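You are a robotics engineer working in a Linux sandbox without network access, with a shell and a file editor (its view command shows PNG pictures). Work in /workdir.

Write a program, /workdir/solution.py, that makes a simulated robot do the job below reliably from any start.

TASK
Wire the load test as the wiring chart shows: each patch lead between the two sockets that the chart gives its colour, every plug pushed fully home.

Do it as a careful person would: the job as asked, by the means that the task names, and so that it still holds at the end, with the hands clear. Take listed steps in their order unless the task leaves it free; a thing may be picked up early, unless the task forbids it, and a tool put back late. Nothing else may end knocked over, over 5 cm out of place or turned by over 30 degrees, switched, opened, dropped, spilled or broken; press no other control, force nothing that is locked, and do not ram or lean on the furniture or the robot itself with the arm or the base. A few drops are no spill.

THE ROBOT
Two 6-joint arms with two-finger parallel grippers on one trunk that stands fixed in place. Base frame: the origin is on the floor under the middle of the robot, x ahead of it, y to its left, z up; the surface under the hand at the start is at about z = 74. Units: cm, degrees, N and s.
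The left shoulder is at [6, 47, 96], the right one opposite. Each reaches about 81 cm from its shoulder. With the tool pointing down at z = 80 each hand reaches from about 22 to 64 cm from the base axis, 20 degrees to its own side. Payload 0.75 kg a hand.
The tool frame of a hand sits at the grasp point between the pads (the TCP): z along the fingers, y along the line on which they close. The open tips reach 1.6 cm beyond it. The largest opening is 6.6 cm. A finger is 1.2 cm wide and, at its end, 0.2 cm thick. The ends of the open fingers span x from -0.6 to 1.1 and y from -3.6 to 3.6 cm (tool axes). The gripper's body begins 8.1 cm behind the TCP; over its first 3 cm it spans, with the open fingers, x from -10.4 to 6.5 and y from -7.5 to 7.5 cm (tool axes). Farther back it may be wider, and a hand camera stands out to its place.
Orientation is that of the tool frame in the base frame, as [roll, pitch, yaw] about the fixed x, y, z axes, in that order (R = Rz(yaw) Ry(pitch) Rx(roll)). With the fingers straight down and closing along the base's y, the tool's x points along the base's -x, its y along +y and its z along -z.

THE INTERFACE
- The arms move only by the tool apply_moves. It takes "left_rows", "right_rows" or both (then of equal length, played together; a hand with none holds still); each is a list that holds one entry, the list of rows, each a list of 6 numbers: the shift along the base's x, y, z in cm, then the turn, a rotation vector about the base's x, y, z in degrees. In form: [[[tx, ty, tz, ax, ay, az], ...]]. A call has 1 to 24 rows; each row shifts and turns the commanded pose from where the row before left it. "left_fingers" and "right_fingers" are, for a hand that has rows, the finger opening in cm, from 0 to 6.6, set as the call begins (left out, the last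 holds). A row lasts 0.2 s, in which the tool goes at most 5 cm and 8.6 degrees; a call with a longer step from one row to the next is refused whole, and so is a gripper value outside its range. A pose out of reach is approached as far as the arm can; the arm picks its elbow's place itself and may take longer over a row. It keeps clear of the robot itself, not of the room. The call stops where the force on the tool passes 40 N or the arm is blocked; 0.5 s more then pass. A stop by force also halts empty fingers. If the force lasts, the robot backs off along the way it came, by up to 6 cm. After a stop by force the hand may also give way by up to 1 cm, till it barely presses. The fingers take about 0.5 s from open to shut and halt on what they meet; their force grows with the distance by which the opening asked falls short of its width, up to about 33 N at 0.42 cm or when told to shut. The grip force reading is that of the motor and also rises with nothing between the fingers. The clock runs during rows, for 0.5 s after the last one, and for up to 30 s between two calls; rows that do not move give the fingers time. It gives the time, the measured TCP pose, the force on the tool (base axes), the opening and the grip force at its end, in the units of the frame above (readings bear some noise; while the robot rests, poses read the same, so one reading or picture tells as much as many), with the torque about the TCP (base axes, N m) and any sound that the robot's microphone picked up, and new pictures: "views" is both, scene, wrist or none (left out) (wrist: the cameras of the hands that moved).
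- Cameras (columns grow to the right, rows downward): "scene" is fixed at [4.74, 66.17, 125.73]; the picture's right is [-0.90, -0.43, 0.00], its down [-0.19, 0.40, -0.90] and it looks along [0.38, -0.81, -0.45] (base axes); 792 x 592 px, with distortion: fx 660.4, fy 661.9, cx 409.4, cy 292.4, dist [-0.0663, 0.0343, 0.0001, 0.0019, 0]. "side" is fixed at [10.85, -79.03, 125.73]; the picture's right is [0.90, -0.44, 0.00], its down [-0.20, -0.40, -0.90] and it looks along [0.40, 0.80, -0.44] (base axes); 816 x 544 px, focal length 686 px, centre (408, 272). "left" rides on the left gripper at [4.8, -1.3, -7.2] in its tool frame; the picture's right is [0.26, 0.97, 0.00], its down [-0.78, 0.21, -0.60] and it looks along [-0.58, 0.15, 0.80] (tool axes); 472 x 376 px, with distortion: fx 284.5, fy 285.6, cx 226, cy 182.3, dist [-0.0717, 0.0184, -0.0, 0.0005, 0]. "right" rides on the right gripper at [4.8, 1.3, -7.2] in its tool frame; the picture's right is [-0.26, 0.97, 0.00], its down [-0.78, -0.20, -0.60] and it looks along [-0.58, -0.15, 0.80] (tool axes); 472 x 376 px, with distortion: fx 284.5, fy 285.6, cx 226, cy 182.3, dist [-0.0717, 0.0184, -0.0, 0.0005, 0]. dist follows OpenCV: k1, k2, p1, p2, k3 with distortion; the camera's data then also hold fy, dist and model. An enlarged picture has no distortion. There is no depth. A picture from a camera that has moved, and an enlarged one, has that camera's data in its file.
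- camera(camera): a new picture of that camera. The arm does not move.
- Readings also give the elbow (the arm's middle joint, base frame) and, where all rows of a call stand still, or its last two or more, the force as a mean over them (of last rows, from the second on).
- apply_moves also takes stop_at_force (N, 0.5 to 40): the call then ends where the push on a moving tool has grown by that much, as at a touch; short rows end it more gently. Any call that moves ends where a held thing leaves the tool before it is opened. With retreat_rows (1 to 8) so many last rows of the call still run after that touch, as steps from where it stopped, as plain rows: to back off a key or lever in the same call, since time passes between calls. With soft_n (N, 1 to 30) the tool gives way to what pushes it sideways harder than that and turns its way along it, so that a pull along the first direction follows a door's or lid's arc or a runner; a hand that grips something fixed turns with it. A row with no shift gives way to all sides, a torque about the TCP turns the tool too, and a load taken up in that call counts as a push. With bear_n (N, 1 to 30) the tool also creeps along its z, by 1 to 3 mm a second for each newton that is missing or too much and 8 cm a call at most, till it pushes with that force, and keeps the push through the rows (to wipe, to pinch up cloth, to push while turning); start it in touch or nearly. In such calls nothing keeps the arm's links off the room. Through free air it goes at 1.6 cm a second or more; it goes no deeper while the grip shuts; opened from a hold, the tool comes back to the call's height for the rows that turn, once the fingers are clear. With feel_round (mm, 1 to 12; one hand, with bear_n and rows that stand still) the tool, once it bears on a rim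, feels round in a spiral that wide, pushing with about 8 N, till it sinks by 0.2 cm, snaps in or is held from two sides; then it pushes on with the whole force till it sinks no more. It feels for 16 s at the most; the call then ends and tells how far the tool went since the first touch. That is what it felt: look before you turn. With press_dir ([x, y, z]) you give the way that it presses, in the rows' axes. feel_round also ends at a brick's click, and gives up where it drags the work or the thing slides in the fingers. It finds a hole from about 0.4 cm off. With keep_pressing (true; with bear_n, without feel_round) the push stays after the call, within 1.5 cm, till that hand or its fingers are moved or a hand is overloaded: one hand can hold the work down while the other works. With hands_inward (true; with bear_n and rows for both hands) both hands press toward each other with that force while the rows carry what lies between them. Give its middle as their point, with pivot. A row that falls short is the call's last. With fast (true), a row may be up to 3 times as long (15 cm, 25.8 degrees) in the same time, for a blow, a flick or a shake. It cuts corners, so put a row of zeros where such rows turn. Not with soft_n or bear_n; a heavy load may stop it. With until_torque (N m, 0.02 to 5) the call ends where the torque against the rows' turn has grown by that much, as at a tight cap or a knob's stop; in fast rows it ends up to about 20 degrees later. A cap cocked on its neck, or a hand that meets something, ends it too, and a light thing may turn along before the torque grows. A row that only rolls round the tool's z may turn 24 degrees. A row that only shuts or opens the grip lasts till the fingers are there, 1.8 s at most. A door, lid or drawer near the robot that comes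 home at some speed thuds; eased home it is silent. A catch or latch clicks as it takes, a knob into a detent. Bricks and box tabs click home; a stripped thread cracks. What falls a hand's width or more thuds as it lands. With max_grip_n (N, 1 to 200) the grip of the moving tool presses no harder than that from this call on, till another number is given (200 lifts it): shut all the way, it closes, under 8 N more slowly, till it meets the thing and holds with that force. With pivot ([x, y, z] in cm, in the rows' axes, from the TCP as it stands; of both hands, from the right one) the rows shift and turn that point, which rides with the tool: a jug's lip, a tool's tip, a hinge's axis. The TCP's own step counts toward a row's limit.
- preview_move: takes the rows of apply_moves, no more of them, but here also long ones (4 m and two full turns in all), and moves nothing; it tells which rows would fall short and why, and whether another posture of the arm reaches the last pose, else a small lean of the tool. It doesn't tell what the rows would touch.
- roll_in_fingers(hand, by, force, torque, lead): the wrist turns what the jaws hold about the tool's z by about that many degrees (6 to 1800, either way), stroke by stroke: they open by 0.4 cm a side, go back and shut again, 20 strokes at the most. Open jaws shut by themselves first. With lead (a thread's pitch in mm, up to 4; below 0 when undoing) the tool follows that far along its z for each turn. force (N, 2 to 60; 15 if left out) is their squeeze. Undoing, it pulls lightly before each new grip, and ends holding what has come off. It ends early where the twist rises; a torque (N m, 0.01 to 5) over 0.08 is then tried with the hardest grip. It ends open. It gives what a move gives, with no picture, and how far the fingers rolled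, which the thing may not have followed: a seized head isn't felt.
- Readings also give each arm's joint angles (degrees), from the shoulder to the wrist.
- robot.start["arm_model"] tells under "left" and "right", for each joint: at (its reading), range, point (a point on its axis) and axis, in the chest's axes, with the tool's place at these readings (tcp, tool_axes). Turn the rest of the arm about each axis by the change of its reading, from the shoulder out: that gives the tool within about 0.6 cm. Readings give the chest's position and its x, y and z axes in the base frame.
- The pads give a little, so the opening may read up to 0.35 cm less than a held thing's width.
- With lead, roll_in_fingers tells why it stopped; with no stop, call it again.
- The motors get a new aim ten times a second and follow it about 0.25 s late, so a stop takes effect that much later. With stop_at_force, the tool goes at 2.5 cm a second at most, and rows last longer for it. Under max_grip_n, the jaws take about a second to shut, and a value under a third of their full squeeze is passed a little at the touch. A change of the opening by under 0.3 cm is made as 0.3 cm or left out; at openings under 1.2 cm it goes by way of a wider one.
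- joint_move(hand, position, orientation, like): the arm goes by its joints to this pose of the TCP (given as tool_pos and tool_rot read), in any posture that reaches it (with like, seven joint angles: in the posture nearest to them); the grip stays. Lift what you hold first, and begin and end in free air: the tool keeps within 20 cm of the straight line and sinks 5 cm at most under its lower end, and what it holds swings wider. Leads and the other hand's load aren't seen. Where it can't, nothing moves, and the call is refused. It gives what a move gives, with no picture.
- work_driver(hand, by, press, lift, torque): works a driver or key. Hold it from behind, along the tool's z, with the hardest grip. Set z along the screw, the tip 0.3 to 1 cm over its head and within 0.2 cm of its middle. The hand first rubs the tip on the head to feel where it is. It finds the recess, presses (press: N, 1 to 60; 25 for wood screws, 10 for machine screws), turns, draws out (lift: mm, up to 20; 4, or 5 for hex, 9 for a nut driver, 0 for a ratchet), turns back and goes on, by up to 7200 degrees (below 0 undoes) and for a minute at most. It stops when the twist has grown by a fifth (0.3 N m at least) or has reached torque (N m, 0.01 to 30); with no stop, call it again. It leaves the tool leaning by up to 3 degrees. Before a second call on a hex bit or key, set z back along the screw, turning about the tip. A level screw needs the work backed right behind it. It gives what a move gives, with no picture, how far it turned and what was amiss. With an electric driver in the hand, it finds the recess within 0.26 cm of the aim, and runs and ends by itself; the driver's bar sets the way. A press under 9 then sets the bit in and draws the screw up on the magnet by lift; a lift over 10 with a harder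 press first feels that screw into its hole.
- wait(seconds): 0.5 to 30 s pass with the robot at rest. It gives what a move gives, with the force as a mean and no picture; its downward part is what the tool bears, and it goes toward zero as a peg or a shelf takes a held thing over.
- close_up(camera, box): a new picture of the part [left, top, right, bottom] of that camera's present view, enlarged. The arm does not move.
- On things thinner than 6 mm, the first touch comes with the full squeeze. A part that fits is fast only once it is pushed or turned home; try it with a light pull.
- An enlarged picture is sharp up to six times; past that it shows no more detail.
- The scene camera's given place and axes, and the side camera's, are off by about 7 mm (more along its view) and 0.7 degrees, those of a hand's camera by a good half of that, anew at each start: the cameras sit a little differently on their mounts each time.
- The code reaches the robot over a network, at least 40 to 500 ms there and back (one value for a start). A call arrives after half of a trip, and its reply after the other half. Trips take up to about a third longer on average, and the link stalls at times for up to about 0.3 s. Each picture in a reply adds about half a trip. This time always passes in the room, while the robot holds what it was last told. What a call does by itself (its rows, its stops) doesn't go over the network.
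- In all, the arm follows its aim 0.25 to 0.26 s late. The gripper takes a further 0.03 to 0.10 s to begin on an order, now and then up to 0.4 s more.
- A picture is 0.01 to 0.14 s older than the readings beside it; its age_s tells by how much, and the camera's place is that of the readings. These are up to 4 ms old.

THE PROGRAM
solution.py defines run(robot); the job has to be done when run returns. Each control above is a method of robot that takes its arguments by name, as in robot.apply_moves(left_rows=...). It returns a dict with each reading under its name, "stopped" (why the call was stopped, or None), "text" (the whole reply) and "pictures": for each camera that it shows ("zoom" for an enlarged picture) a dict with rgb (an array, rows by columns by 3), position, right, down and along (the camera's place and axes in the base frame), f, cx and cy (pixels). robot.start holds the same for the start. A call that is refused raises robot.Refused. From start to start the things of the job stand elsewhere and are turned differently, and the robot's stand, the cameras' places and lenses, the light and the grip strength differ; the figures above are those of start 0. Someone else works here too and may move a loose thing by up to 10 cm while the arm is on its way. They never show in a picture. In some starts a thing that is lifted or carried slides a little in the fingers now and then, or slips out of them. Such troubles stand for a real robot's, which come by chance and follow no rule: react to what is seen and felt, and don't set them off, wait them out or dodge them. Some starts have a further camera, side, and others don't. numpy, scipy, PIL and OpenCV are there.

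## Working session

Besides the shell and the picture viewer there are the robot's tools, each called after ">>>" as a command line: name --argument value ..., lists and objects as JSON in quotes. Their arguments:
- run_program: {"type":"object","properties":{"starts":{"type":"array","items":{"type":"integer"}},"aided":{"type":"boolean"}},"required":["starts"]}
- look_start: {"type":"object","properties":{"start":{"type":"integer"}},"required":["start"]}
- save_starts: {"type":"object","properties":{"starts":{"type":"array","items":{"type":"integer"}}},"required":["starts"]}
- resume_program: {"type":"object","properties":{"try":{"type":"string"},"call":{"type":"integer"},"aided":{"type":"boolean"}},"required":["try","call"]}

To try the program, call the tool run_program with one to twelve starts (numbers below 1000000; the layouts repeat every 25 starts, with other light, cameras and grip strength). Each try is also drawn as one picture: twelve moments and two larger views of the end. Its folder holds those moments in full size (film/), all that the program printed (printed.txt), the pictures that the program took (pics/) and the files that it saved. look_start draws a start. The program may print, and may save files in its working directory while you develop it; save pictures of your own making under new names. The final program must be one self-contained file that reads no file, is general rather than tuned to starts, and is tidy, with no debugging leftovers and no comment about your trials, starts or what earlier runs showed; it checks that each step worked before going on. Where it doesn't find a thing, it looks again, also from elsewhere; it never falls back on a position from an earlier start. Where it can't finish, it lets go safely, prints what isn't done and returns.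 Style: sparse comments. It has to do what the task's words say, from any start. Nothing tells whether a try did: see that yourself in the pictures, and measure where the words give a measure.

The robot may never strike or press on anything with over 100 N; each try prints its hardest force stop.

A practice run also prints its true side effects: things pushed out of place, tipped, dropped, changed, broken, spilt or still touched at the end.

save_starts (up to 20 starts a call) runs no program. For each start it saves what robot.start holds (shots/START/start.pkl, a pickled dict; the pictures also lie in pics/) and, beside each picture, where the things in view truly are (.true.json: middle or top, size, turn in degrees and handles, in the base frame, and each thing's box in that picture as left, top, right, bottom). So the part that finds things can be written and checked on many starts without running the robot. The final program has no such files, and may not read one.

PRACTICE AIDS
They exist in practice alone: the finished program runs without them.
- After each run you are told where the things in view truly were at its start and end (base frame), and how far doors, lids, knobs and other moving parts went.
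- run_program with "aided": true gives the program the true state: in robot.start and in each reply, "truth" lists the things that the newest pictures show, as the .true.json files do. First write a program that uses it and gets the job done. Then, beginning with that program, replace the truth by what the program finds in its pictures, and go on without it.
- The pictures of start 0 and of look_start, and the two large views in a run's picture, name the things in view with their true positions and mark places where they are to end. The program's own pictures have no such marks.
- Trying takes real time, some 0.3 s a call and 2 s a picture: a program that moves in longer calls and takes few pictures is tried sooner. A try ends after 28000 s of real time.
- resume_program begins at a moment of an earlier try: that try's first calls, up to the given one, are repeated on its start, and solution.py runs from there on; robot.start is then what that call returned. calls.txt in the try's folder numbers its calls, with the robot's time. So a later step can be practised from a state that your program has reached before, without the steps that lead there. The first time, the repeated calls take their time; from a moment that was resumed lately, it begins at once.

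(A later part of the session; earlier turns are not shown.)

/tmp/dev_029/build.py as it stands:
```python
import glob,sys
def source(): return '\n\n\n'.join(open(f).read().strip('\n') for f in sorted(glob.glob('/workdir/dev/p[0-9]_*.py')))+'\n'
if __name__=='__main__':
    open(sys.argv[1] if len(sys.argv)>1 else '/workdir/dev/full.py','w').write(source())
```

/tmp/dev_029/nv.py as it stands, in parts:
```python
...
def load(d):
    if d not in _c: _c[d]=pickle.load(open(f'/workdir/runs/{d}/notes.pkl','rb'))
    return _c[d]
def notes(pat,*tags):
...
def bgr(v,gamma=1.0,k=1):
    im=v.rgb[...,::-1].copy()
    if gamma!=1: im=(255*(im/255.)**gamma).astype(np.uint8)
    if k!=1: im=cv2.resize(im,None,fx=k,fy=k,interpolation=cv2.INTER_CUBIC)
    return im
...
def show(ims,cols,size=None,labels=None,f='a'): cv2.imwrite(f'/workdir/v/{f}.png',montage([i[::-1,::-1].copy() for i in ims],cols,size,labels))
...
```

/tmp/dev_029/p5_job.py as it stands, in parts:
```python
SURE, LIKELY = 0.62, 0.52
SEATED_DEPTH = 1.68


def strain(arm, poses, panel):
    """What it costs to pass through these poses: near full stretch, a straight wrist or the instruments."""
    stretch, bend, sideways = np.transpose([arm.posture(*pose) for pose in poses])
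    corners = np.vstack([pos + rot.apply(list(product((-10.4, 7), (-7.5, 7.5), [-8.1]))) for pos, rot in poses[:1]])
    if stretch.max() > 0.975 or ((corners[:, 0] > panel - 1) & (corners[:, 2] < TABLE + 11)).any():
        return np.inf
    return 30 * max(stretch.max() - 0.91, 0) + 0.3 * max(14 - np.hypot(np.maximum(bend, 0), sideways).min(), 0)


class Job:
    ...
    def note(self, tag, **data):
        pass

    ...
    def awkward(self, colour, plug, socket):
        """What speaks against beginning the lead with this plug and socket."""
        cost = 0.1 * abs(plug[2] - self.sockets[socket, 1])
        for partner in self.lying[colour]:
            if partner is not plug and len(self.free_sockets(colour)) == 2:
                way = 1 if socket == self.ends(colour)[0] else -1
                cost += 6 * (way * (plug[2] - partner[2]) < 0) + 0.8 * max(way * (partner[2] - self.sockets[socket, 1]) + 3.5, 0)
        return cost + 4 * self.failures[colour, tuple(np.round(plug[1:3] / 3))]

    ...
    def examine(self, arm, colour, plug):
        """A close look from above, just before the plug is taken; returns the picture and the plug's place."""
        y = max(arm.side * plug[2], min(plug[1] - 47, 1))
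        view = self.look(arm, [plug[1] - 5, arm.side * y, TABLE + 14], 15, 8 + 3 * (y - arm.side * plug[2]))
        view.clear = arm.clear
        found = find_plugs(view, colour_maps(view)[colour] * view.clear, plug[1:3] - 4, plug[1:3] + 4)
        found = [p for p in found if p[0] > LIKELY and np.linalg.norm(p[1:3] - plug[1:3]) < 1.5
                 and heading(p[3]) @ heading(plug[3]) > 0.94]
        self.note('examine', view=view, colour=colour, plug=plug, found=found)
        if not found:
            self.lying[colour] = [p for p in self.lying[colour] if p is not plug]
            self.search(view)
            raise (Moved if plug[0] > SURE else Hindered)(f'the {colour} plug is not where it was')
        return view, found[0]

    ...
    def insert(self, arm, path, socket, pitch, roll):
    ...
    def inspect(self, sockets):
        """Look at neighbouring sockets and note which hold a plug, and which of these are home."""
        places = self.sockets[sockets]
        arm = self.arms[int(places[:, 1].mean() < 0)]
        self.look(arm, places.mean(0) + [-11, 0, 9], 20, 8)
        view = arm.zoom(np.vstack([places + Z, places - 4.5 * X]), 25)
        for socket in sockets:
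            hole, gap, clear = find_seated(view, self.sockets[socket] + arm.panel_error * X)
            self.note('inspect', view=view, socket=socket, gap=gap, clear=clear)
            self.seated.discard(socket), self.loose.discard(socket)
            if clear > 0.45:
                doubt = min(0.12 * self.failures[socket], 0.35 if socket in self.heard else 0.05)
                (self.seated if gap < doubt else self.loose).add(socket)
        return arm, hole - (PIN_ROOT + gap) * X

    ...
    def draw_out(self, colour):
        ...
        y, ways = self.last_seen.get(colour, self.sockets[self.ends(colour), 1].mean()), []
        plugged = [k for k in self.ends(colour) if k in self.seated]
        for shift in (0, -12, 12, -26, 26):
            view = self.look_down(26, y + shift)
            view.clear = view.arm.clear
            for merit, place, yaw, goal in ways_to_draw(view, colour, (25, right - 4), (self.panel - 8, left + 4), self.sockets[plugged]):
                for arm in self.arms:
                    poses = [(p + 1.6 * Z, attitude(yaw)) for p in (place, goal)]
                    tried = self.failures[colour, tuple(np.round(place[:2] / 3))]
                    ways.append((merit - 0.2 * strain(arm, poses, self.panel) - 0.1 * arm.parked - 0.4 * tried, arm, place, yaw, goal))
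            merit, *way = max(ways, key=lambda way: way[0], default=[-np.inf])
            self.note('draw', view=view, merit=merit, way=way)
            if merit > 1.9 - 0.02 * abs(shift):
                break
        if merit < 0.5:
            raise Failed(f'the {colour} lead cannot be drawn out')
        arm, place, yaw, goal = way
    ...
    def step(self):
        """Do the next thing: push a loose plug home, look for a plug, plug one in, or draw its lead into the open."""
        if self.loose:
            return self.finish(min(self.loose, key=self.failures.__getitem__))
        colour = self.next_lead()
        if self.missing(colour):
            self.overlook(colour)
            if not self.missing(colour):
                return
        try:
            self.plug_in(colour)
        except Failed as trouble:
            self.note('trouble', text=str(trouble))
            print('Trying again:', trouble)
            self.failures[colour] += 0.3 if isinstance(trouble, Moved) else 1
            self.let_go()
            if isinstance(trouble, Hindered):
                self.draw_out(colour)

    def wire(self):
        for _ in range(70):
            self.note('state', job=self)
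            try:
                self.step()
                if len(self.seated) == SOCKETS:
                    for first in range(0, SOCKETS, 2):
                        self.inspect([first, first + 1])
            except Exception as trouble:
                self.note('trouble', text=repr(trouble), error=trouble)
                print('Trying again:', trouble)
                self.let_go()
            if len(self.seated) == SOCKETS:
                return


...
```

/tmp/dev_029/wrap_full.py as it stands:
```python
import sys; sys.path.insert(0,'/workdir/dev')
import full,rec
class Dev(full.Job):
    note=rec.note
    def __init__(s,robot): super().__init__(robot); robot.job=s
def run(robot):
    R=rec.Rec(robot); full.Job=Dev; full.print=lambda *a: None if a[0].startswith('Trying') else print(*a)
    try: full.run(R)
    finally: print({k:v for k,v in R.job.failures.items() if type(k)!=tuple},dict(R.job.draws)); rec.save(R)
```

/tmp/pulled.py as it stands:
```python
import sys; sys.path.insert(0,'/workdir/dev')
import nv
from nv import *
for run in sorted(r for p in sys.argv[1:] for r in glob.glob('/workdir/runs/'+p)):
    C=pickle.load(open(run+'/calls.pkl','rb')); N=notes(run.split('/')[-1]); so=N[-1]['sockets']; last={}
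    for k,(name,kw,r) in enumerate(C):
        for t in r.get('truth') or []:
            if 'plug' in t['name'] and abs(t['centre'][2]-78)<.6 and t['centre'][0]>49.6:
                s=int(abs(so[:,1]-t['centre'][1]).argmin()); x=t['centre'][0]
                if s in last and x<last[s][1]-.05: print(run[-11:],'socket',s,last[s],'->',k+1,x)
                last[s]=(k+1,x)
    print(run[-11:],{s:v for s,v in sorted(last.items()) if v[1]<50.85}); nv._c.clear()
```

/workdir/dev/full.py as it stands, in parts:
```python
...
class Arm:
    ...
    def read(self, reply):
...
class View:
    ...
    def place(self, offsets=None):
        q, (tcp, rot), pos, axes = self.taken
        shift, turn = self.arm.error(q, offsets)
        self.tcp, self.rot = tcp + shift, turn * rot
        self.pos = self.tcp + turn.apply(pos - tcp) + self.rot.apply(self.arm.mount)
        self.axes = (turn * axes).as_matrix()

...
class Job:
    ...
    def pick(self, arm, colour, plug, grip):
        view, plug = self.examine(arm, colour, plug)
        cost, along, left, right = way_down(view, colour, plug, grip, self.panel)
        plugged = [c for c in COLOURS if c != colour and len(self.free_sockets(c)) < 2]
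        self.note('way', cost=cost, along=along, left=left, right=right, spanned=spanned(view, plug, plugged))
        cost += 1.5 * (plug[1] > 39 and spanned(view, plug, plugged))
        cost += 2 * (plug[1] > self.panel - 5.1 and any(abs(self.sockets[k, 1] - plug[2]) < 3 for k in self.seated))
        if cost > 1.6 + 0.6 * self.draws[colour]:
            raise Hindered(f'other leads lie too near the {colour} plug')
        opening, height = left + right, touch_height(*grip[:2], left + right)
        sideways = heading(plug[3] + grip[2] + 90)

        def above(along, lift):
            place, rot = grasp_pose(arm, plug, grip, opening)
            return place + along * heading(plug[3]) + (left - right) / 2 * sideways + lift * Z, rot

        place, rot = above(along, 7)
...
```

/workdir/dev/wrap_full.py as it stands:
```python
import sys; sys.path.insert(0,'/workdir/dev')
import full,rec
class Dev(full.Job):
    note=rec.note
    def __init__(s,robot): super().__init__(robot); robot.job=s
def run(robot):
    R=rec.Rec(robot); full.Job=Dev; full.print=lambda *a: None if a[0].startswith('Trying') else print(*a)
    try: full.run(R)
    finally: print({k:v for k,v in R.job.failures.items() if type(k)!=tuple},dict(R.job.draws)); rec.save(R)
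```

```bash
cd /workdir; python3 - <<'E'
p='dev/p5_job.py'; s=open(p).read()
s=s.replace('''def strain(arm''','''def cell(place):
    return tuple(np.round(place / 3))


def strain(arm''',1)
s=s.replace("tuple(np.round(plug[1:3] / 3))","cell(plug[1:3])").replace("tuple(np.round(place[:2] / 3))","cell(place[:2])")
s=s.replace("""            raise (Moved if plug[0] > SURE else Hindered)(f'the {colour} plug is not where it was')
""","""            moved = plug[0] > SURE and self.failures[colour, cell(plug[1:3])] < 2
            raise (Moved if moved else Hindered)(f'the {colour} plug is not seen where it was')
""")
s=s.replace("""            self.note('inspect', view""","""            if self.wiring[socket] == 'black':
                gap += SHEEN
            self.note('inspect', view""")
s=s.replace("SEATED_DEPTH = 1.68\n","SEATED_DEPTH = 1.68\nSHEEN = 0.1  # a glossy black plug looks this much deeper in than it is\n")
s=s.replace("            if isinstance(trouble, Hindered):\n","            if isinstance(trouble, Hindered) or self.failures[colour] >= 3 + 2 * self.draws[colour]:\n")
s=s.replace("for _ in range(70):","for _ in range(110):")
open(p,'w').write(s)
E
grep -n "cell(" dev/p5_job.py | cut -c1-120; python3 dev/build.py; cp dev/wrap_full.py solution.py; python3 -c "import sys; sys.path.insert(0,'dev'); import full"; sed -i 's/and x<last\[s\]\[1\]-.05:/and x<last[s][1]-.05 and 50.55<x<50.85:/' /tmp/pulled.py
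```

```text
6:def cell(place):
179:        return cost + 4 * self.failures[colour, cell(plug[1:3])]
212:            moved = plug[0] > SURE and self.failures[colour, cell(plug[1:3])] < 2
442:                    tried = self.failures[colour, cell(place[:2])]
452:        self.failures[colour, cell(place[:2])] += 1
476:        self.failures[colour, cell(plug[1:3])] += 1
```

>>> run_program --starts '[424,400,401,402,403,404,405,406,408,409,410,411]' --aided true

```text
start 424: the program ran to its end; ended at 1005 s after 408 calls; force stops 0; side effects: none; picture: runs/030_start424/film.png
truly, at the start (base frame, cm): yellow patch lead middle [28.2, 24.7, 74.3]; yellow patch plug middle [38.6, 28.7, 74.6], turned -82.0 degrees; yellow patch plug middle [39.3, 24.0, 74.6], turned -82.0 degrees; red patch lead middle [27.9, 15.8, 74.3]; red patch plug middle [38.3, 19.8, 74.6], turned -81.0 degrees; red patch plug middle [39.0, 15.1, 74.6], turned -81.0 degrees; green patch lead middle [33.6, 3.3, 74.3]; green patch plug middle [42.0, 9.6, 74.6], turned -53.0 degrees; green patch plug middle [44.8, 5.7, 74.6], turned -53.0 degrees; black patch lead middle [28.0, -3.0, 74.3]; black patch plug middle [38.9, -0.3, 74.6], turned -88.0 degrees; black patch plug middle [39.0, -5.0, 74.6], turned -88.0 degrees; blue patch lead middle [36.1, -8.8, 74.2]; blue patch plug middle [46.6, -4.5, 74.6], turned -84.0 degrees; blue patch plug middle [47.1, -9.2, 74.6], turned -84.0 degrees; mains adapter box middle [39.1, -27.5, 76.0], turned -6.0 degrees
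truly, at the end (base frame, cm): yellow patch lead middle [41.2, 17.7, 76.6]; yellow patch plug middle [50.9, 26.8, 78.0], turned -90.0 degrees; yellow patch plug middle [50.9, 8.6, 78.0], turned -90.0 degrees; red patch lead middle [41.9, 24.6, 77.0]; red patch plug middle [50.9, 31.2, 78.0], turned -90.0 degrees; red patch plug middle [50.9, 19.7, 78.0], turned -90.0 degrees; green patch lead middle [40.5, -5.8, 76.3]; green patch plug middle [50.9, -4.6, 78.0], turned -90.0 degrees; green patch plug middle [50.9, -11.0, 78.0], turned -90.0 degrees; black patch lead middle [40.4, 9.8, 76.1]; black patch plug middle [50.9, 15.3, 78.0], turned -90.0 degrees; black patch plug middle [50.9, 4.2, 78.0], turned -90.0 degrees; blue patch lead middle [40.8, -8.2, 76.1]; blue patch plug middle [50.9, -0.2, 78.0], turned -90.0 degrees; blue patch plug middle [50.9, -15.4, 78.0], turned -90.0 degrees; shipping carton left bottom flap middle [29.1, -43.5, 74.8], turned to 0.0 degrees (shut 90.0, open 0.0)
truly, parts that move: shipping carton left bottom flap turns from 90 (shut) to 0 (open) degrees: 0 at the start, 0 to 0 on the way, 0 at the end
All leads are wired as the chart shows.
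{'green': 3, 'yellow': 4, 7: 1} {'green': 2, 'yellow': 2}

start 400: the program ran to its end; ended at 811 s after 319 calls; force stops 0; side effects: none; picture: runs/030_start400/film.png
truly, at the start (base frame, cm): yellow patch lead middle [24.7, 12.9, 74.5]; yellow patch plug middle [32.5, 20.7, 74.6], turned -57.0 degrees; yellow patch plug middle [35.3, 16.7, 74.6], turned -60.0 degrees; red patch lead middle [26.1, 13.2, 74.2]; red patch plug middle [36.9, 10.1, 74.6], turned -119.0 degrees; red patch plug middle [34.5, 6.0, 74.6], turned -116.0 degrees; green patch lead middle [35.1, 3.1, 74.3]; green patch plug middle [46.5, 5.6, 74.6], turned -84.0 degrees; green patch plug middle [45.4, 1.4, 74.6], turned -88.0 degrees; black patch lead middle [37.3, -6.7, 74.3]; black patch plug middle [48.5, -7.6, 74.6], turned -105.0 degrees; black patch plug middle [47.1, -12.2, 74.6], turned -108.0 degrees; blue patch lead middle [32.9, -30.1, 74.3]; blue patch plug middle [43.7, -27.4, 74.6], turned -89.0 degrees; blue patch plug middle [43.9, -32.2, 74.6], turned -89.0 degrees; mains adapter box middle [39.1, -37.5, 76.0], turned -6.0 degrees
truly, at the end (base frame, cm): yellow patch lead middle [41.3, 7.9, 76.4]; yellow patch plug middle [50.9, 16.8, 78.0], turned -90.0 degrees; yellow patch plug middle [50.9, -1.4, 78.0], turned -91.0 degrees; red patch lead middle [40.5, 15.4, 76.1]; red patch plug middle [50.9, 21.2, 78.0], turned -90.0 degrees; red patch plug middle [50.9, 9.7, 78.0], turned -90.0 degrees; green patch lead middle [40.2, -18.0, 76.2]; green patch plug middle [51.0, -14.6, 78.0], turned -90.0 degrees; green patch plug middle [50.9, -21.0, 78.0], turned -90.0 degrees; black patch lead middle [40.5, -0.1, 76.2]; black patch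 plug middle [51.0, 5.3, 78.0], turned -90.0 degrees; black patch plug middle [50.9, -5.8, 78.0], turned -90.0 degrees; blue patch lead middle [40.7, -18.1, 76.7]; blue patch plug middle [50.9, -10.2, 78.0], turned -90.0 degrees; blue patch plug middle [50.9, -25.4, 78.0], turned -90.0 degrees; long thumb nut middle [34.1, 50.6, 79.6], turned -90.0 degrees
truly, parts that move: shipping carton left bottom flap turns from 90 (shut) to 0 (open) degrees: 0 at the start, 0 to 0 on the way, 0 at the end
All leads are wired as the chart shows.
{'yellow': 1, 3: 1, 'blue': 1} {'yellow': 1, 'blue': 1}

start 401: the program ran to its end; ended at 1116 s after 465 calls; force stops 1, the hardest at 43 N; side effects: none; picture: runs/030_start401/film.png
truly, at the start (base frame, cm): yellow patch lead middle [28.3, 24.6, 74.3]; yellow patch plug middle [39.5, 25.5, 74.6], turned -98.0 degrees; yellow patch plug middle [38.8, 20.7, 74.6], turned -98.0 degrees; red patch lead middle [33.2, 8.8, 74.4]; red patch plug middle [41.9, 15.7, 74.6], turned -67.0 degrees; red patch plug middle [44.1, 11.4, 74.6], turned -63.0 degrees; green patch lead middle [30.1, 8.3, 74.5]; green patch plug middle [41.4, 6.3, 74.6], turned -111.0 degrees; green patch plug middle [38.3, 0.8, 74.6], turned -124.0 degrees; black patch lead middle [35.7, -6.7, 74.3]; black patch plug middle [46.7, -4.9, 74.6], turned -93.0 degrees; black patch plug middle [46.4, -9.6, 74.6], turned -93.0 degrees; blue patch lead middle [32.0, -24.7, 74.3]; blue patch plug middle [42.2, -20.0, 74.6], turned -78.0 degrees; blue patch plug middle [43.2, -24.7, 74.6], turned -78.0 degrees; mains adapter box middle [39.1, -32.5, 76.0], turned -6.0 degrees
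truly, at the end (base frame, cm): yellow patch lead middle [43.0, 16.0, 77.0]; yellow patch plug middle [50.9, 21.8, 78.0], turned -90.0 degrees; yellow patch plug middle [50.9, 3.6, 78.0], turned -90.0 degrees; red patch lead middle [40.6, 19.3, 77.0]; red patch plug middle [50.9, 26.2, 78.0], turned -90.0 degrees; red patch plug middle [50.9, 14.7, 78.0], turned -90.0 degrees; green patch lead middle [43.5, -7.4, 77.0]; green patch plug middle [50.9, -9.6, 78.0], turned -90.0 degrees; green patch plug middle [50.9, -16.0, 78.0], turned -91.0 degrees; black patch lead middle [40.5, 4.4, 76.2]; black patch plug middle [50.9, 10.3, 78.0], turned -90.0 degrees; black patch plug middle [50.9, -0.8, 78.0], turned -89.0 degrees; blue patch lead middle [40.7, -12.9, 76.5]; blue patch plug middle [50.9, -5.2, 78.0], turned -90.0 degrees; blue patch plug middle [50.9, -20.4, 78.0], turned -90.0 degrees; long thumb nut middle [34.1, 55.6, 79.6], turned -90.0 degrees
truly, parts that move: shipping carton left bottom flap turns from 90 (shut) to 0 (open) degrees: 0 at the start, 0 to 0 on the way, 0 at the end
All leads are wired as the chart shows.
{'green': 2, 'red': 3, 'black': 1, 5: 1, 'blue': 1, 4: 1} {'green': 2, 'red': 1, 'black': 1, 'blue': 1}

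start 402: the program ran to its end; ended at 617 s after 262 calls; force stops 0; side effects: none; picture: runs/030_start402/film.png
truly, at the start (base frame, cm): yellow patch lead middle [33.3, 24.7, 74.3]; yellow patch plug middle [43.7, 20.6, 74.6], turned -124.0 degrees; yellow patch plug middle [41.0, 16.6, 74.6], turned -124.0 degrees; red patch lead middle [35.8, 3.0, 74.3]; red patch plug middle [45.0, 9.4, 74.6], turned -68.0 degrees; red patch plug middle [46.8, 5.0, 74.6], turned -68.0 degrees; green patch lead middle [31.3, -5.3, 74.3]; green patch plug middle [41.5, -0.8, 74.6], turned -78.0 degrees; green patch plug middle [42.5, -5.5, 74.6], turned -78.0 degrees; black patch lead middle [36.0, -18.1, 74.3]; black patch plug middle [44.2, -10.6, 74.6], turned -63.0 degrees; black patch plug middle [46.6, -14.7, 74.6], turned -59.0 degrees; blue patch lead middle [32.3, -21.9, 74.4]; blue patch plug middle [43.3, -19.5, 74.6], turned -83.0 degrees; blue patch plug middle [43.2, -23.6, 74.6], turned -89.0 degrees; mains adapter box middle [39.1, -37.5, 76.0], turned -6.0 degrees
truly, at the end (base frame, cm): yellow patch lead middle [41.4, 9.0, 76.8]; yellow patch plug middle [50.9, 16.8, 78.0], turned -90.0 degrees; yellow patch plug middle [50.9, -1.4, 78.0], turned -91.0 degrees; red patch lead middle [41.0, 13.8, 76.3]; red patch plug middle [50.9, 21.2, 78.0], turned -90.0 degrees; red patch plug middle [50.9, 9.7, 78.0], turned -90.0 degrees; green patch lead middle [40.2, -18.0, 76.1]; green patch plug middle [50.9, -14.6, 78.0], turned -90.0 degrees; green patch plug middle [50.9, -21.0, 78.0], turned -90.0 degrees; black patch lead middle [40.4, -0.1, 76.3]; black patch plug middle [50.9, 5.3, 78.0], turned -90.0 degrees; black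 patch plug middle [50.9, -5.8, 78.0], turned -90.0 degrees; blue patch lead middle [40.7, -17.8, 76.6]; blue patch plug middle [50.9, -10.2, 78.0], turned -90.0 degrees; blue patch plug middle [50.9, -25.4, 78.0], turned -90.0 degrees; long thumb nut middle [34.1, 50.6, 79.6], turned -90.0 degrees
truly, parts that move: shipping carton left bottom flap turns from 90 (shut) to 0 (open) degrees: 0 at the start, 0 to 0 on the way, 0 at the end
All leads are wired as the chart shows.
{3: 1} {}

start 403: the program ran to its end; ended at 787 s after 332 calls; force stops 0; side effects: none; picture: runs/030_start403/film.png
truly, at the start (base frame, cm): yellow patch lead middle [28.9, 30.0, 74.3]; yellow patch plug middle [39.4, 33.7, 74.6], turned -84.0 degrees; yellow patch plug middle [40.0, 28.9, 74.6], turned -84.0 degrees; red patch lead middle [28.5, 19.2, 74.3]; red patch plug middle [39.4, 21.6, 74.6], turned -90.0 degrees; red patch plug middle [39.4, 16.8, 74.6], turned -90.0 degrees; green patch lead middle [38.4, 4.1, 74.4]; green patch plug middle [46.3, 11.9, 74.6], turned -58.0 degrees; green patch plug middle [48.9, 7.8, 74.6], turned -58.0 degrees; black patch lead middle [27.1, 5.0, 74.3]; black patch plug middle [38.0, 2.2, 74.6], turned -117.0 degrees; black patch plug middle [35.8, -2.1, 74.6], turned -117.0 degrees; blue patch lead middle [33.5, -19.7, 74.3]; blue patch plug middle [42.7, -13.3, 74.6], turned -68.0 degrees; blue patch plug middle [44.5, -17.7, 74.6], turned -68.0 degrees; mains adapter box middle [39.1, -27.5, 76.0], turned -6.0 degrees
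truly, at the end (base frame, cm): yellow patch lead middle [41.3, 17.9, 76.4]; yellow patch plug middle [50.9, 26.8, 78.0], turned -90.0 degrees; yellow patch plug middle [50.9, 8.6, 78.0], turned -90.0 degrees; red patch lead middle [40.5, 25.1, 76.1]; red patch plug middle [50.9, 31.2, 78.0], turned -89.0 degrees; red patch plug middle [50.9, 19.7, 78.0], turned -90.0 degrees; green patch lead middle [40.3, -7.7, 76.1]; green patch plug middle [50.9, -4.6, 78.0], turned -90.0 degrees; green patch plug middle [51.0, -11.0, 78.0], turned -90.0 degrees; black patch lead middle [40.4, 9.8, 76.2]; black patch plug middle [50.9, 15.3, 78.0], turned -90.0 degrees; black patch plug middle [50.9, 4.2, 78.0], turned -90.0 degrees; blue patch lead middle [40.8, -7.9, 76.3]; blue patch plug middle [50.9, -0.2, 78.0], turned -89.0 degrees; blue patch plug middle [51.0, -15.4, 78.0], turned -90.0 degrees; shipping carton left bottom flap middle [29.1, -43.5, 74.8], turned to 0.0 degrees (shut 90.0, open 0.0)
truly, parts that move: shipping carton left bottom flap turns from 90 (shut) to 0 (open) degrees: 0 at the start, 0 to 0 on the way, 0 at the end
All leads are wired as the chart shows.
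{0: 1, 'yellow': 1, 'blue': 1} {'yellow': 1, 'blue': 1}

start 404: the program ran to its end; ended at 705 s after 285 calls; force stops 0; side effects: none; picture: runs/030_start404/film.png
truly, at the start (base frame, cm): yellow patch lead middle [30.3, 24.8, 74.3]; yellow patch plug middle [41.5, 24.0, 74.6], turned -107.0 degrees; yellow patch plug middle [40.1, 19.4, 74.6], turned -107.0 degrees; red patch lead middle [35.7, 6.1, 74.3]; red patch plug middle [46.6, 8.3, 74.6], turned -91.0 degrees; red patch plug middle [46.5, 3.5, 74.6], turned -91.0 degrees; green patch lead middle [39.6, -10.2, 74.3]; green patch plug middle [49.0, -11.4, 74.6], turned -88.0 degrees; green patch plug middle [49.2, -16.2, 74.6], turned -88.0 degrees; black patch lead middle [28.0, -17.9, 74.3]; black patch plug middle [37.0, -11.1, 74.6], turned -65.0 degrees; black patch plug middle [39.0, -15.5, 74.6], turned -65.0 degrees; blue patch lead middle [31.8, -24.7, 74.3]; blue patch plug middle [42.7, -22.0, 74.6], turned -89.0 degrees; blue patch plug middle [42.8, -26.8, 74.6], turned -89.0 degrees; mains adapter box middle [39.1, -37.5, 76.0], turned -6.0 degrees
truly, at the end (base frame, cm): yellow patch lead middle [41.3, 8.6, 76.6]; yellow patch plug middle [50.9, 16.8, 78.0], turned -90.0 degrees; yellow patch plug middle [50.9, -1.4, 78.0], turned -90.0 degrees; red patch lead middle [41.2, 13.5, 76.2]; red patch plug middle [50.9, 21.2, 78.0], turned -90.0 degrees; red patch plug middle [50.9, 9.7, 78.0], turned -90.0 degrees; green patch lead middle [41.4, -14.3, 76.2]; green patch plug middle [50.9, -14.6, 78.0], turned -90.0 degrees; green patch plug middle [50.9, -21.0, 78.0], turned -90.0 degrees; black patch lead middle [40.4, -0.1, 76.3]; black patch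 plug middle [50.9, 5.3, 78.0], turned -90.0 degrees; black patch plug middle [50.9, -5.8, 78.0], turned -90.0 degrees; blue patch lead middle [40.7, -17.4, 76.4]; blue patch plug middle [50.9, -10.2, 78.0], turned -90.0 degrees; blue patch plug middle [50.9, -25.4, 78.0], turned -90.0 degrees; long thumb nut middle [34.1, 50.6, 79.6], turned -90.0 degrees
truly, parts that move: shipping carton left bottom flap turns from 90 (shut) to 0 (open) degrees: 0 at the start, 0 to 0 on the way, 0 at the end
All leads are wired as the chart shows.
{3: 1, 'blue': 1} {'blue': 1}

start 405: the program ran to its end; ended at 749 s after 313 calls; force stops 0; side effects: none; picture: runs/030_start405/film.png
truly, at the start (base frame, cm): yellow patch lead middle [29.1, 14.7, 74.3]; yellow patch plug middle [38.0, 21.4, 74.6], turned -66.0 degrees; yellow patch plug middle [40.0, 17.1, 74.6], turned -66.0 degrees; red patch lead middle [35.5, 8.6, 74.3]; red patch plug middle [46.5, 10.5, 74.6], turned -93.0 degrees; red patch plug middle [46.2, 5.7, 74.6], turned -93.0 degrees; green patch lead middle [26.8, -0.4, 74.3]; green patch plug middle [37.9, -0.4, 74.6], turned -102.0 degrees; green patch plug middle [37.0, -5.2, 74.6], turned -104.0 degrees; black patch lead middle [37.0, -4.7, 74.3]; black patch plug middle [48.2, -4.0, 74.6], turned -99.0 degrees; black patch plug middle [47.4, -8.7, 74.6], turned -99.0 degrees; blue patch lead middle [31.5, -22.6, 74.3]; blue patch plug middle [41.7, -18.0, 74.6], turned -78.0 degrees; blue patch plug middle [42.7, -22.7, 74.6], turned -78.0 degrees; burnt power module middle [34.1, 39.0, 74.9], turned -84.0 degrees
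truly, at the end (base frame, cm): yellow patch lead middle [41.8, 9.6, 76.9]; yellow patch plug middle [50.9, 16.8, 78.0], turned -90.0 degrees; yellow patch plug middle [50.9, -1.4, 78.0], turned -91.0 degrees; red patch lead middle [40.7, 14.3, 76.3]; red patch plug middle [50.9, 21.2, 78.0], turned -89.0 degrees; red patch plug middle [50.9, 9.7, 78.0], turned -90.0 degrees; green patch lead middle [40.2, -18.0, 76.2]; green patch plug middle [50.9, -14.6, 78.0], turned -89.0 degrees; green patch plug middle [50.9, -21.0, 78.0], turned -90.0 degrees; black patch lead middle [40.4, -0.1, 76.3]; black patch plug middle [50.9, 5.3, 78.0], turned -90.0 degrees; black patch plug middle [50.9, -5.8, 78.0], turned -90.0 degrees; blue patch lead middle [40.8, -17.9, 76.2]; blue patch plug middle [50.9, -10.2, 78.0], turned -89.0 degrees; blue patch plug middle [50.9, -25.4, 78.0], turned -90.0 degrees; long thumb nut middle [34.1, 50.6, 79.6], turned -90.0 degrees
All leads are wired as the chart shows.
{'yellow': 1, 'black': 2, 3: 1} {'yellow': 1, 'black': 2}

start 406: the program ran to its end; ended at 1477 s after 607 calls; force stops 1, the hardest at 40 N; side effects: none; picture: runs/030_start406/film.png
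truly, at the start (base frame, cm): yellow patch lead middle [32.0, 26.7, 74.4]; yellow patch plug middle [42.3, 30.8, 74.6], turned -81.0 degrees; yellow patch plug middle [43.1, 26.5, 74.6], turned -82.0 degrees; red patch lead middle [29.5, 21.6, 74.4]; red patch plug middle [40.5, 19.9, 74.6], turned -109.0 degrees; red patch plug middle [39.1, 16.5, 74.6], turned -105.0 degrees; green patch lead middle [26.7, 3.4, 74.3]; green patch plug middle [35.9, 9.7, 74.6], turned -69.0 degrees; green patch plug middle [37.8, 5.1, 74.6], turned -69.0 degrees; black patch lead middle [35.1, 8.8, 74.2]; black patch plug middle [46.2, 10.2, 74.6], turned -95.0 degrees; black patch plug middle [45.8, 5.5, 74.6], turned -95.0 degrees; blue patch lead middle [27.3, -9.8, 74.3]; blue patch plug middle [38.5, -10.3, 74.6], turned -105.0 degrees; blue patch plug middle [37.3, -14.9, 74.6], turned -105.0 degrees; mains adapter box middle [39.1, -27.5, 76.0], turned -6.0 degrees
truly, at the end (base frame, cm): yellow patch lead middle [46.3, 19.3, 77.7]; yellow patch plug middle [50.9, 26.8, 78.0], turned -90.0 degrees; yellow patch plug middle [50.9, 8.6, 78.0], turned -91.0 degrees; red patch lead middle [42.0, 23.6, 77.2]; red patch plug middle [50.9, 31.2, 78.0], turned 90.0 degrees; red patch plug middle [50.9, 19.7, 78.0], turned 90.0 degrees; green patch lead middle [40.2, -8.0, 76.2]; green patch plug middle [50.9, -4.6, 78.0], turned -89.0 degrees; green patch plug middle [50.9, -11.0, 78.0], turned -90.0 degrees; black patch lead middle [40.4, 9.7, 76.2]; black patch plug middle [50.9, 15.3, 78.0], turned -90.0 degrees; black patch plug middle [50.9, 4.2, 78.0], turned -90.0 degrees; blue patch lead middle [40.8, -7.8, 76.1]; blue patch plug middle [51.0, -0.2, 78.0], turned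 -90.0 degrees; blue patch plug middle [51.0, -15.4, 78.0], turned -90.0 degrees; shipping carton left bottom flap middle [29.1, -43.5, 74.8], turned to 0.0 degrees (shut 90.0, open 0.0)
truly, parts that move: shipping carton left bottom flap turns from 90 (shut) to 0 (open) degrees: 0 at the start, 0 to 0 on the way, 0 at the end
All leads are wired as the chart shows.
{3: 1, 'red': 4.3, 5: 1, 4: 1, 2: 0} {'red': 4}

start 408: the program ran to its end; ended at 933 s after 342 calls; force stops 0; side effects: none; picture: runs/030_start408/film.png
truly, at the start (base frame, cm): yellow patch lead middle [29.7, 19.5, 74.3]; yellow patch plug middle [40.6, 22.2, 74.6], turned -86.0 degrees; yellow patch plug middle [40.5, 18.7, 74.6], turned -85.0 degrees; red patch lead middle [29.4, 15.3, 74.4]; red patch plug middle [40.2, 12.9, 74.6], turned -113.0 degrees; red patch plug middle [38.6, 9.3, 74.6], turned -112.0 degrees; green patch lead middle [36.1, -7.4, 74.3]; green patch plug middle [44.5, 0.0, 74.6], turned -61.0 degrees; green patch plug middle [46.8, -4.2, 74.6], turned -61.0 degrees; black patch lead middle [29.4, -12.7, 74.4]; black patch plug middle [40.3, -10.9, 74.6], turned -92.0 degrees; black patch plug middle [40.4, -15.9, 74.6], turned -95.0 degrees; blue patch lead middle [35.5, -31.9, 74.3]; blue patch plug middle [43.9, -24.6, 74.6], turned -60.0 degrees; blue patch plug middle [46.3, -28.8, 74.6], turned -60.0 degrees; mains adapter box middle [39.1, -37.5, 76.0], turned -6.0 degrees
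truly, at the end (base frame, cm): yellow patch lead middle [41.3, 7.7, 76.1]; yellow patch plug middle [50.9, 16.8, 78.0], turned -90.0 degrees; yellow patch plug middle [50.9, -1.4, 78.0], turned -91.0 degrees; red patch lead middle [41.6, 16.9, 76.6]; red patch plug middle [50.9, 21.2, 78.0], turned 91.0 degrees; red patch plug middle [50.9, 9.7, 78.0], turned 90.0 degrees; green patch lead middle [40.2, -18.0, 76.3]; green patch plug middle [50.9, -14.6, 78.0], turned -90.0 degrees; green patch plug middle [50.9, -21.0, 78.0], turned -90.0 degrees; black patch lead middle [40.4, -0.2, 76.2]; black patch plug middle [50.9, 5.3, 78.0], turned -90.0 degrees; black patch plug middle [50.9, -5.8, 78.0], turned -90.0 degrees; blue patch lead middle [40.8, -17.6, 76.2]; blue patch plug middle [50.9, -10.2, 78.0], turned -90.0 degrees; blue patch plug middle [50.9, -25.4, 78.0], turned -89.0 degrees; mains adapter box middle [39.1, -37.5, 76.0], turned -6.0 degrees
truly, parts that move: shipping carton left bottom flap turns from 90 (shut) to 0 (open) degrees: 0 at the start, 0 to 0 on the way, 0 at the end
All leads are wired as the chart shows.
{4: 1, 'red': 1.3, 2: 1, 3: 1, 5: 1} {'red': 1}

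start 409: the program ran to its end; ended at 689 s after 267 calls; force stops 0; side effects: none; picture: runs/030_start409/film.png
truly, at the start (base frame, cm): yellow patch lead middle [33.5, 26.0, 74.3]; yellow patch plug middle [43.9, 21.9, 74.6], turned -124.0 degrees; yellow patch plug middle [41.1, 17.9, 74.6], turned -124.0 degrees; red patch lead middle [26.2, 5.1, 74.5]; red patch plug middle [35.7, 11.3, 74.6], turned -71.0 degrees; red patch plug middle [37.0, 6.7, 74.6], turned -65.0 degrees; green patch lead middle [32.9, -0.7, 74.4]; green patch plug middle [44.1, -1.4, 74.6], turned -103.0 degrees; green patch plug middle [42.7, -6.0, 74.6], turned -106.0 degrees; black patch lead middle [29.2, -11.7, 74.3]; black patch plug middle [40.4, -10.8, 74.6], turned -98.0 degrees; black patch plug middle [39.7, -15.5, 74.6], turned -98.0 degrees; blue patch lead middle [24.9, -20.6, 74.3]; blue patch plug middle [36.0, -19.0, 74.6], turned -94.0 degrees; blue patch plug middle [35.7, -23.8, 74.6], turned -94.0 degrees; mains adapter box middle [39.1, -37.5, 76.0], turned -6.0 degrees
truly, at the end (base frame, cm): yellow patch lead middle [41.2, 7.2, 76.5]; yellow patch plug middle [50.9, 16.8, 78.0], turned -90.0 degrees; yellow patch plug middle [50.9, -1.4, 78.0], turned -90.0 degrees; red patch lead middle [40.6, 15.0, 76.1]; red patch plug middle [50.9, 21.2, 78.0], turned -90.0 degrees; red patch plug middle [50.9, 9.7, 78.0], turned -90.0 degrees; green patch lead middle [40.4, -16.7, 76.1]; green patch plug middle [50.9, -14.6, 78.0], turned -90.0 degrees; green patch plug middle [50.9, -21.0, 78.0], turned -90.0 degrees; black patch lead middle [40.4, 0.1, 76.4]; black patch plug middle [50.9, 5.3, 78.0], turned -90.0 degrees; black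 patch plug middle [50.9, -5.8, 78.0], turned -90.0 degrees; blue patch lead middle [40.7, -17.9, 76.5]; blue patch plug middle [50.9, -10.2, 78.0], turned -90.0 degrees; blue patch plug middle [50.9, -25.4, 78.0], turned -90.0 degrees; long thumb nut middle [34.1, 50.6, 79.6], turned -90.0 degrees
truly, parts that move: shipping carton left bottom flap turns from 90 (shut) to 0 (open) degrees: 0 at the start, 0 to 0 on the way, 0 at the end
All leads are wired as the chart shows.
{'black': 1.3} {'black': 1}

start 410: the program ran to its end; ended at 816 s after 314 calls; force stops 0; side effects: none; picture: runs/030_start410/film.png
truly, at the start (base frame, cm): yellow patch lead middle [35.0, 18.0, 74.3]; yellow patch plug middle [44.8, 23.3, 74.6], turned -75.0 degrees; yellow patch plug middle [46.1, 18.6, 74.6], turned -75.0 degrees; red patch lead middle [30.0, 6.3, 74.3]; red patch plug middle [40.2, 10.9, 74.6], turned -78.0 degrees; red patch plug middle [41.2, 6.2, 74.6], turned -78.0 degrees; green patch lead middle [33.8, -5.8, 74.3]; green patch plug middle [42.7, 1.0, 74.6], turned -65.0 degrees; green patch plug middle [44.7, -3.4, 74.6], turned -65.0 degrees; black patch lead middle [32.6, -12.8, 74.4]; black patch plug middle [43.3, -9.7, 74.6], turned -83.0 degrees; black patch plug middle [43.7, -14.2, 74.6], turned -92.0 degrees; blue patch lead middle [34.9, -16.9, 74.3]; blue patch plug middle [44.9, -21.9, 74.6], turned -129.0 degrees; blue patch plug middle [41.9, -25.7, 74.6], turned -128.0 degrees; burnt power module middle [34.1, 39.0, 74.9], turned -84.0 degrees
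truly, at the end (base frame, cm): yellow patch lead middle [41.4, 7.5, 75.9]; yellow patch plug middle [50.9, 16.8, 78.0], turned -90.0 degrees; yellow patch plug middle [50.9, -1.4, 78.0], turned -91.0 degrees; red patch lead middle [40.5, 15.3, 76.2]; red patch plug middle [50.9, 21.2, 78.0], turned -90.0 degrees; red patch plug middle [50.9, 9.7, 78.0], turned -90.0 degrees; green patch lead middle [40.3, -17.4, 76.0]; green patch plug middle [50.9, -14.6, 78.0], turned -90.0 degrees; green patch plug middle [50.9, -21.0, 78.0], turned -90.0 degrees; black patch lead middle [40.4, -0.1, 76.2]; black patch plug middle [50.9, 5.3, 78.0], turned -90.0 degrees; black patch plug middle [50.9, -5.8, 78.0], turned -90.0 degrees; blue patch lead middle [40.8, -18.1, 76.3]; blue patch plug middle [50.9, -10.2, 78.0], turned -90.0 degrees; blue patch plug middle [51.0, -25.4, 78.0], turned -90.0 degrees; long thumb nut middle [34.1, 50.6, 79.6], turned -90.0 degrees
truly, parts that move: shipping carton left bottom flap turns from 90 (shut) to 0 (open) degrees: 0 at the start, 0 to 0 on the way, 0 at the end
All leads are wired as the chart shows.
{4: 1, 'red': 1, 3: 1, 'blue': 1} {'red': 1, 'blue': 1}

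start 411: the program ran to its end; ended at 666 s after 286 calls; force stops 0; side effects: none; picture: runs/030_start411/film.png
truly, at the start (base frame, cm): yellow patch lead middle [28.0, 5.8, 74.3]; yellow patch plug middle [37.2, 12.0, 74.6], turned -69.0 degrees; yellow patch plug middle [39.0, 7.5, 74.6], turned -69.0 degrees; red patch lead middle [36.6, 4.3, 74.2]; red patch plug middle [47.0, 8.7, 74.6], turned -103.0 degrees; red patch plug middle [45.9, 4.0, 74.6], turned -103.0 degrees; green patch lead middle [33.3, -8.3, 74.3]; green patch plug middle [44.2, -5.4, 74.6], turned -88.0 degrees; green patch plug middle [44.3, -10.2, 74.6], turned -88.0 degrees; black patch lead middle [34.4, -20.2, 74.3]; black patch plug middle [44.9, -16.5, 74.6], turned -83.0 degrees; black patch plug middle [45.5, -21.2, 74.6], turned -83.0 degrees; blue patch lead middle [32.6, -38.2, 74.3]; blue patch plug middle [43.7, -36.8, 74.6], turned -96.0 degrees; blue patch plug middle [43.3, -41.6, 74.6], turned -96.0 degrees; mains adapter box middle [39.1, -47.5, 76.0], turned -6.0 degrees
truly, at the end (base frame, cm): yellow patch lead middle [41.3, -2.3, 76.3]; yellow patch plug middle [50.9, 6.8, 78.0], turned -90.0 degrees; yellow patch plug middle [50.9, -11.4, 78.0], turned -90.0 degrees; red patch lead middle [41.3, 3.2, 76.1]; red patch plug middle [51.0, 11.2, 78.0], turned -90.0 degrees; red patch plug middle [50.9, -0.3, 78.0], turned -90.0 degrees; green patch lead middle [40.2, -27.9, 76.2]; green patch plug middle [50.9, -24.6, 78.0], turned -90.0 degrees; green patch plug middle [50.9, -31.0, 78.0], turned -90.0 degrees; black patch lead middle [40.4, -10.2, 76.2]; black patch plug middle [50.9, -4.7, 78.0], turned -90.0 degrees; black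 patch plug middle [50.9, -15.8, 78.0], turned -90.0 degrees; blue patch lead middle [40.7, -28.0, 76.5]; blue patch plug middle [50.9, -20.2, 78.0], turned -90.0 degrees; blue patch plug middle [50.9, -35.4, 78.0], turned -90.0 degrees; long thumb nut middle [34.1, 40.6, 79.6], turned -90.0 degrees
All leads are wired as the chart shows.
{'blue': 1} {'blue': 1}
```

```bash
cd /workdir; python3 dev/sm.py '030_start406' '030_start401' '030_start424' -a 2>/dev/null | sed -E 's/(D[0-9.]+\([^)]*\)) \1( \1)*/\1*/; s/other leads lie too near/near/; s/ 25,0,0,0//; s/is not seen where it was/unseen/' | cut -c1-150 | grep -vE "^[0-9]+ (bla|blu)\(.* a a P[0-9]+\+$"
```

```text
== 030_start401 clean 0
15 gre(0.9 38,1,-34) s8 r 25,10,0,0 a a P24+
42 gre(0.8 42,7,56) s7 r way2.0/-1.5 !!near green D2.5(37,-12>29,-20)
62 gre(0.7 43,6,62) s7 r way2.5/-1.5 !!near green D2.1(35,-11>30,-21)
79 gre(0.9 34,-10,49) s7 r 20,0,0,0 way2.6/3.0 a a P20+
102 yel(0.9 38,20,-7) s4 l 25,0,0,-5 a a P18+
124 yel(0.9 39,23,71) s1 l a a P24+
147 red(0.9 33,-2,68) s0 l 15,-5,0,0 ah0 ah0 ah0 ah0 ah0 ah0 ah0 !!pin cannot be lined up
174 red(0.9 38,-4,73) s0 l 15,-10,-24,0 ah12 ah8 ah7 ah8 ah9 ah5 ah8 !!pin cannot be lined up
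200 red(0.9 31,-5,86) s0 l 15,-10,-24,0 a57 !!lead is caught D2.9(33,9>25,1)
226 !!a black is not to be seen D2.6(28,-7>26,-18)
248 bla(0.9 41,-11,8) s3 r 25,0,0,None
287 bla(0.7 37,-11,-76) s5 r 25,0,0,10 way0.7/-1.5 a a P20-
313 I5:0.51,0.78 P18+
346 blu(0.9 43,-24,-57) s9 r way0.4/0.0S !!near blue D2.4(33,-10>29,-3)
383 red(1.0 36,15,29) s0 l a a P20+
406 red(0.9 37,-1,-86) s2 l a a P20+ I4:0.01,0.90
438 I4:0.01,0.91 P20-
451
== 030_start406 clean 0
58 gre(0.9 37,4,22) s8 r way1.5/-1.5 a a P20+
84 gre(0.9 36,8,81) s7 r a a P18+
128 bla(0.7 46,11,18) s3 l a a miss0.26 a a P24-
161 I3:0.69,0.78 P18+
172 yel(0.9 42,26,9) s4 l a a P20+
194 yel(0.9 41,30,53) s1 l a a P20+
215 red(0.9 40,19,-15) s0 l !!red unseen
216 red(0.9 39,15,-21) s2 l way2.7/-1.0S !!near red D2.6(28,14>25,4)
229 red(0.6 34,12,53) s0 l way2.5/2.5 !!near red D2.7(29,9>26,20)
240 !!a red is not to be seen D2.8(25,15>25,4)
259 red(0.7 30,13,65) s0 l way0.7/1.5 a a a a P20+
288 red(0.9 36,16,-89) s2 l way0.5/-1.0S w1.15 a a a P20-
312 I2:0.20,0.84 I4:0.00,0.89
325
328 I2:0.26,0.82 I5:0.01,0.72
341
344 I5:0.00,0.70 P20-
356 I5:0.00,0.72 I2:0.29,0.84
369 I2:0.27,0.84 I4:0.00,0.89
383
386 I2:0.36,0.83 I3:0.03,0.71 I4:0.00,0.89
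399
402 I2:0.08,0.82 I4:0.00,0.89 I5:0.04,0.72
415
418 I2:0.25,0.84 I4:0.00,0.89
431
434 I2:0.30,0.83 I3:0.01,0.73 I4:0.00,0.89 I5:0.01,0.69
447
450 I2:0.35,0.82 I4:0.00,0.89
463
466 I2:0.24,0.84 I3:0.01,0.71 I4:0.00,0.89 I5:0.00,0.70
479
482 I4:0.00,0.90 P24-
497 I2:0.07,0.85 I5:0.00,0.70
510 I2:0.06,0.82 P24-
525 I2:0.23,0.82 P24-
539 I2:0.17,0.83 P24-
559 red(0.6 43,20,-62) s2 l !!red unseen D2.3(38,32>30,24)
574 red(0.9 34,36,95) s2 l a a P20+ I3:0.00,0.73 I5:0.00,0.70
== 030_start424 clean 0
63 red(0.9 38,20,10) s0 l a a a miss-0.20 a a a P24+
101 red(0.9 39,16,-58) s2 l 25,-5,0,0 a a P20+
171 gre(0.9 44,5,36) s8 r 25,5,0,0 way2.3/-2.5S !!near green D2.7(28,5>25,15)
184 yel(0.9 38,29,9) s1 l way0.9/0.5S ah21 ah18 a ah14 !!another lead hangs on pin
204 gre(0.7 41,6,-5) s8 r 25,10,0,0 way0.7/0.0S !!near green D2.7(26,10>26,-1)
217 yel(0.8 42,26,-0) s1 l way1.6/-1.5S !!near yellow D2.7(26,21>26,10)
230 gre(0.9 40,5,48) s8 r a a a P20+
257 gre(0.9 37,10,93) s7 r w0.00 a>-0.4 !!plug sits badly in fingers
273 gre(0.8 45,-3,42) s7 r way1.5/-1.5 a a P20-
295 I7:0.37,0.90 P18+
306 yel(1.0 37,25,51) s1 l a59>-1.0 !!plug sits badly in fingers
321 yel(0.9 42,19,-17) s4 l a a a a miss0.03 a a P20+
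355 yel(0.7 41,25,53) s1 l way2.3/2.5S !!near yellow D2.5(33,12>30,1)
369 yel(0.9 35,16,78) s1 l a a P24+
```

```bash
cd /workdir; python3 /tmp/pulled.py 030_start406 | cut -c1-200; python3 - <<'E'
import sys; sys.path.insert(0,'/workdir/dev')
from nv import *
d='030_start406'; C=pickle.load(open(f'runs/{d}/calls.pkl','rb')); last=None
for i,c in enumerate(C):
    for t in c[2].get('truth') or []:
        if 'red' in t['name'] and 'plug' in t['name'] and abs(t['centre'][1]-19.7)<.3 and t['centre'][0]>49 and t['centre'][0]!=last: last=t['centre'][0]; print(i+1,last,end='; ')
N=[n for n in notes(d,'inspect') if n['socket']==2]; print([(n['n'],round(float(n['gap']),2)) for n in N])
A=[n for n in notes(d,'examine','aim') if 288<n['n']<306]
B=[n for n in notes('030_start401','examine','aim') if 147<n['n']<215]
M=[A[0],A[1],A[-1],N[0],N[1],B[0],B[1],B[6],B[10],B[-1]]
show([bgr(n['view'],.8) for n in M],5,(300,240),[n['id'][3:]+n['tag'] for n in M])
E
```

```text
30_start406 {}
304 49.8; 305 50.3; 306 50.4; 307 50.5; 308 50.6; 309 50.7; 586 49.8; 587 50.2; 588 50.3; 589 50.4; 590 50.5; 591 50.9; [(314, -0.01), (318, 0.2), (328, -0.05), (334, 0.26), (344, -0.11), (362, 0.29), (372, -0.12), (376, 0.27), (386, -0.06), (392, 0.36), (402, -0.09), (408, 0.08), (418, -0.12), (424, 0.25), (434, -0.08), (440, 0.3), (450, -0.08), (456, 0.35), (466, -0.1), (472, 0.24), (482, -0.08), (503, 0.07), (513, 0.06), (527, 0.23), (541, 0.17), (599, -0.08)]
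```

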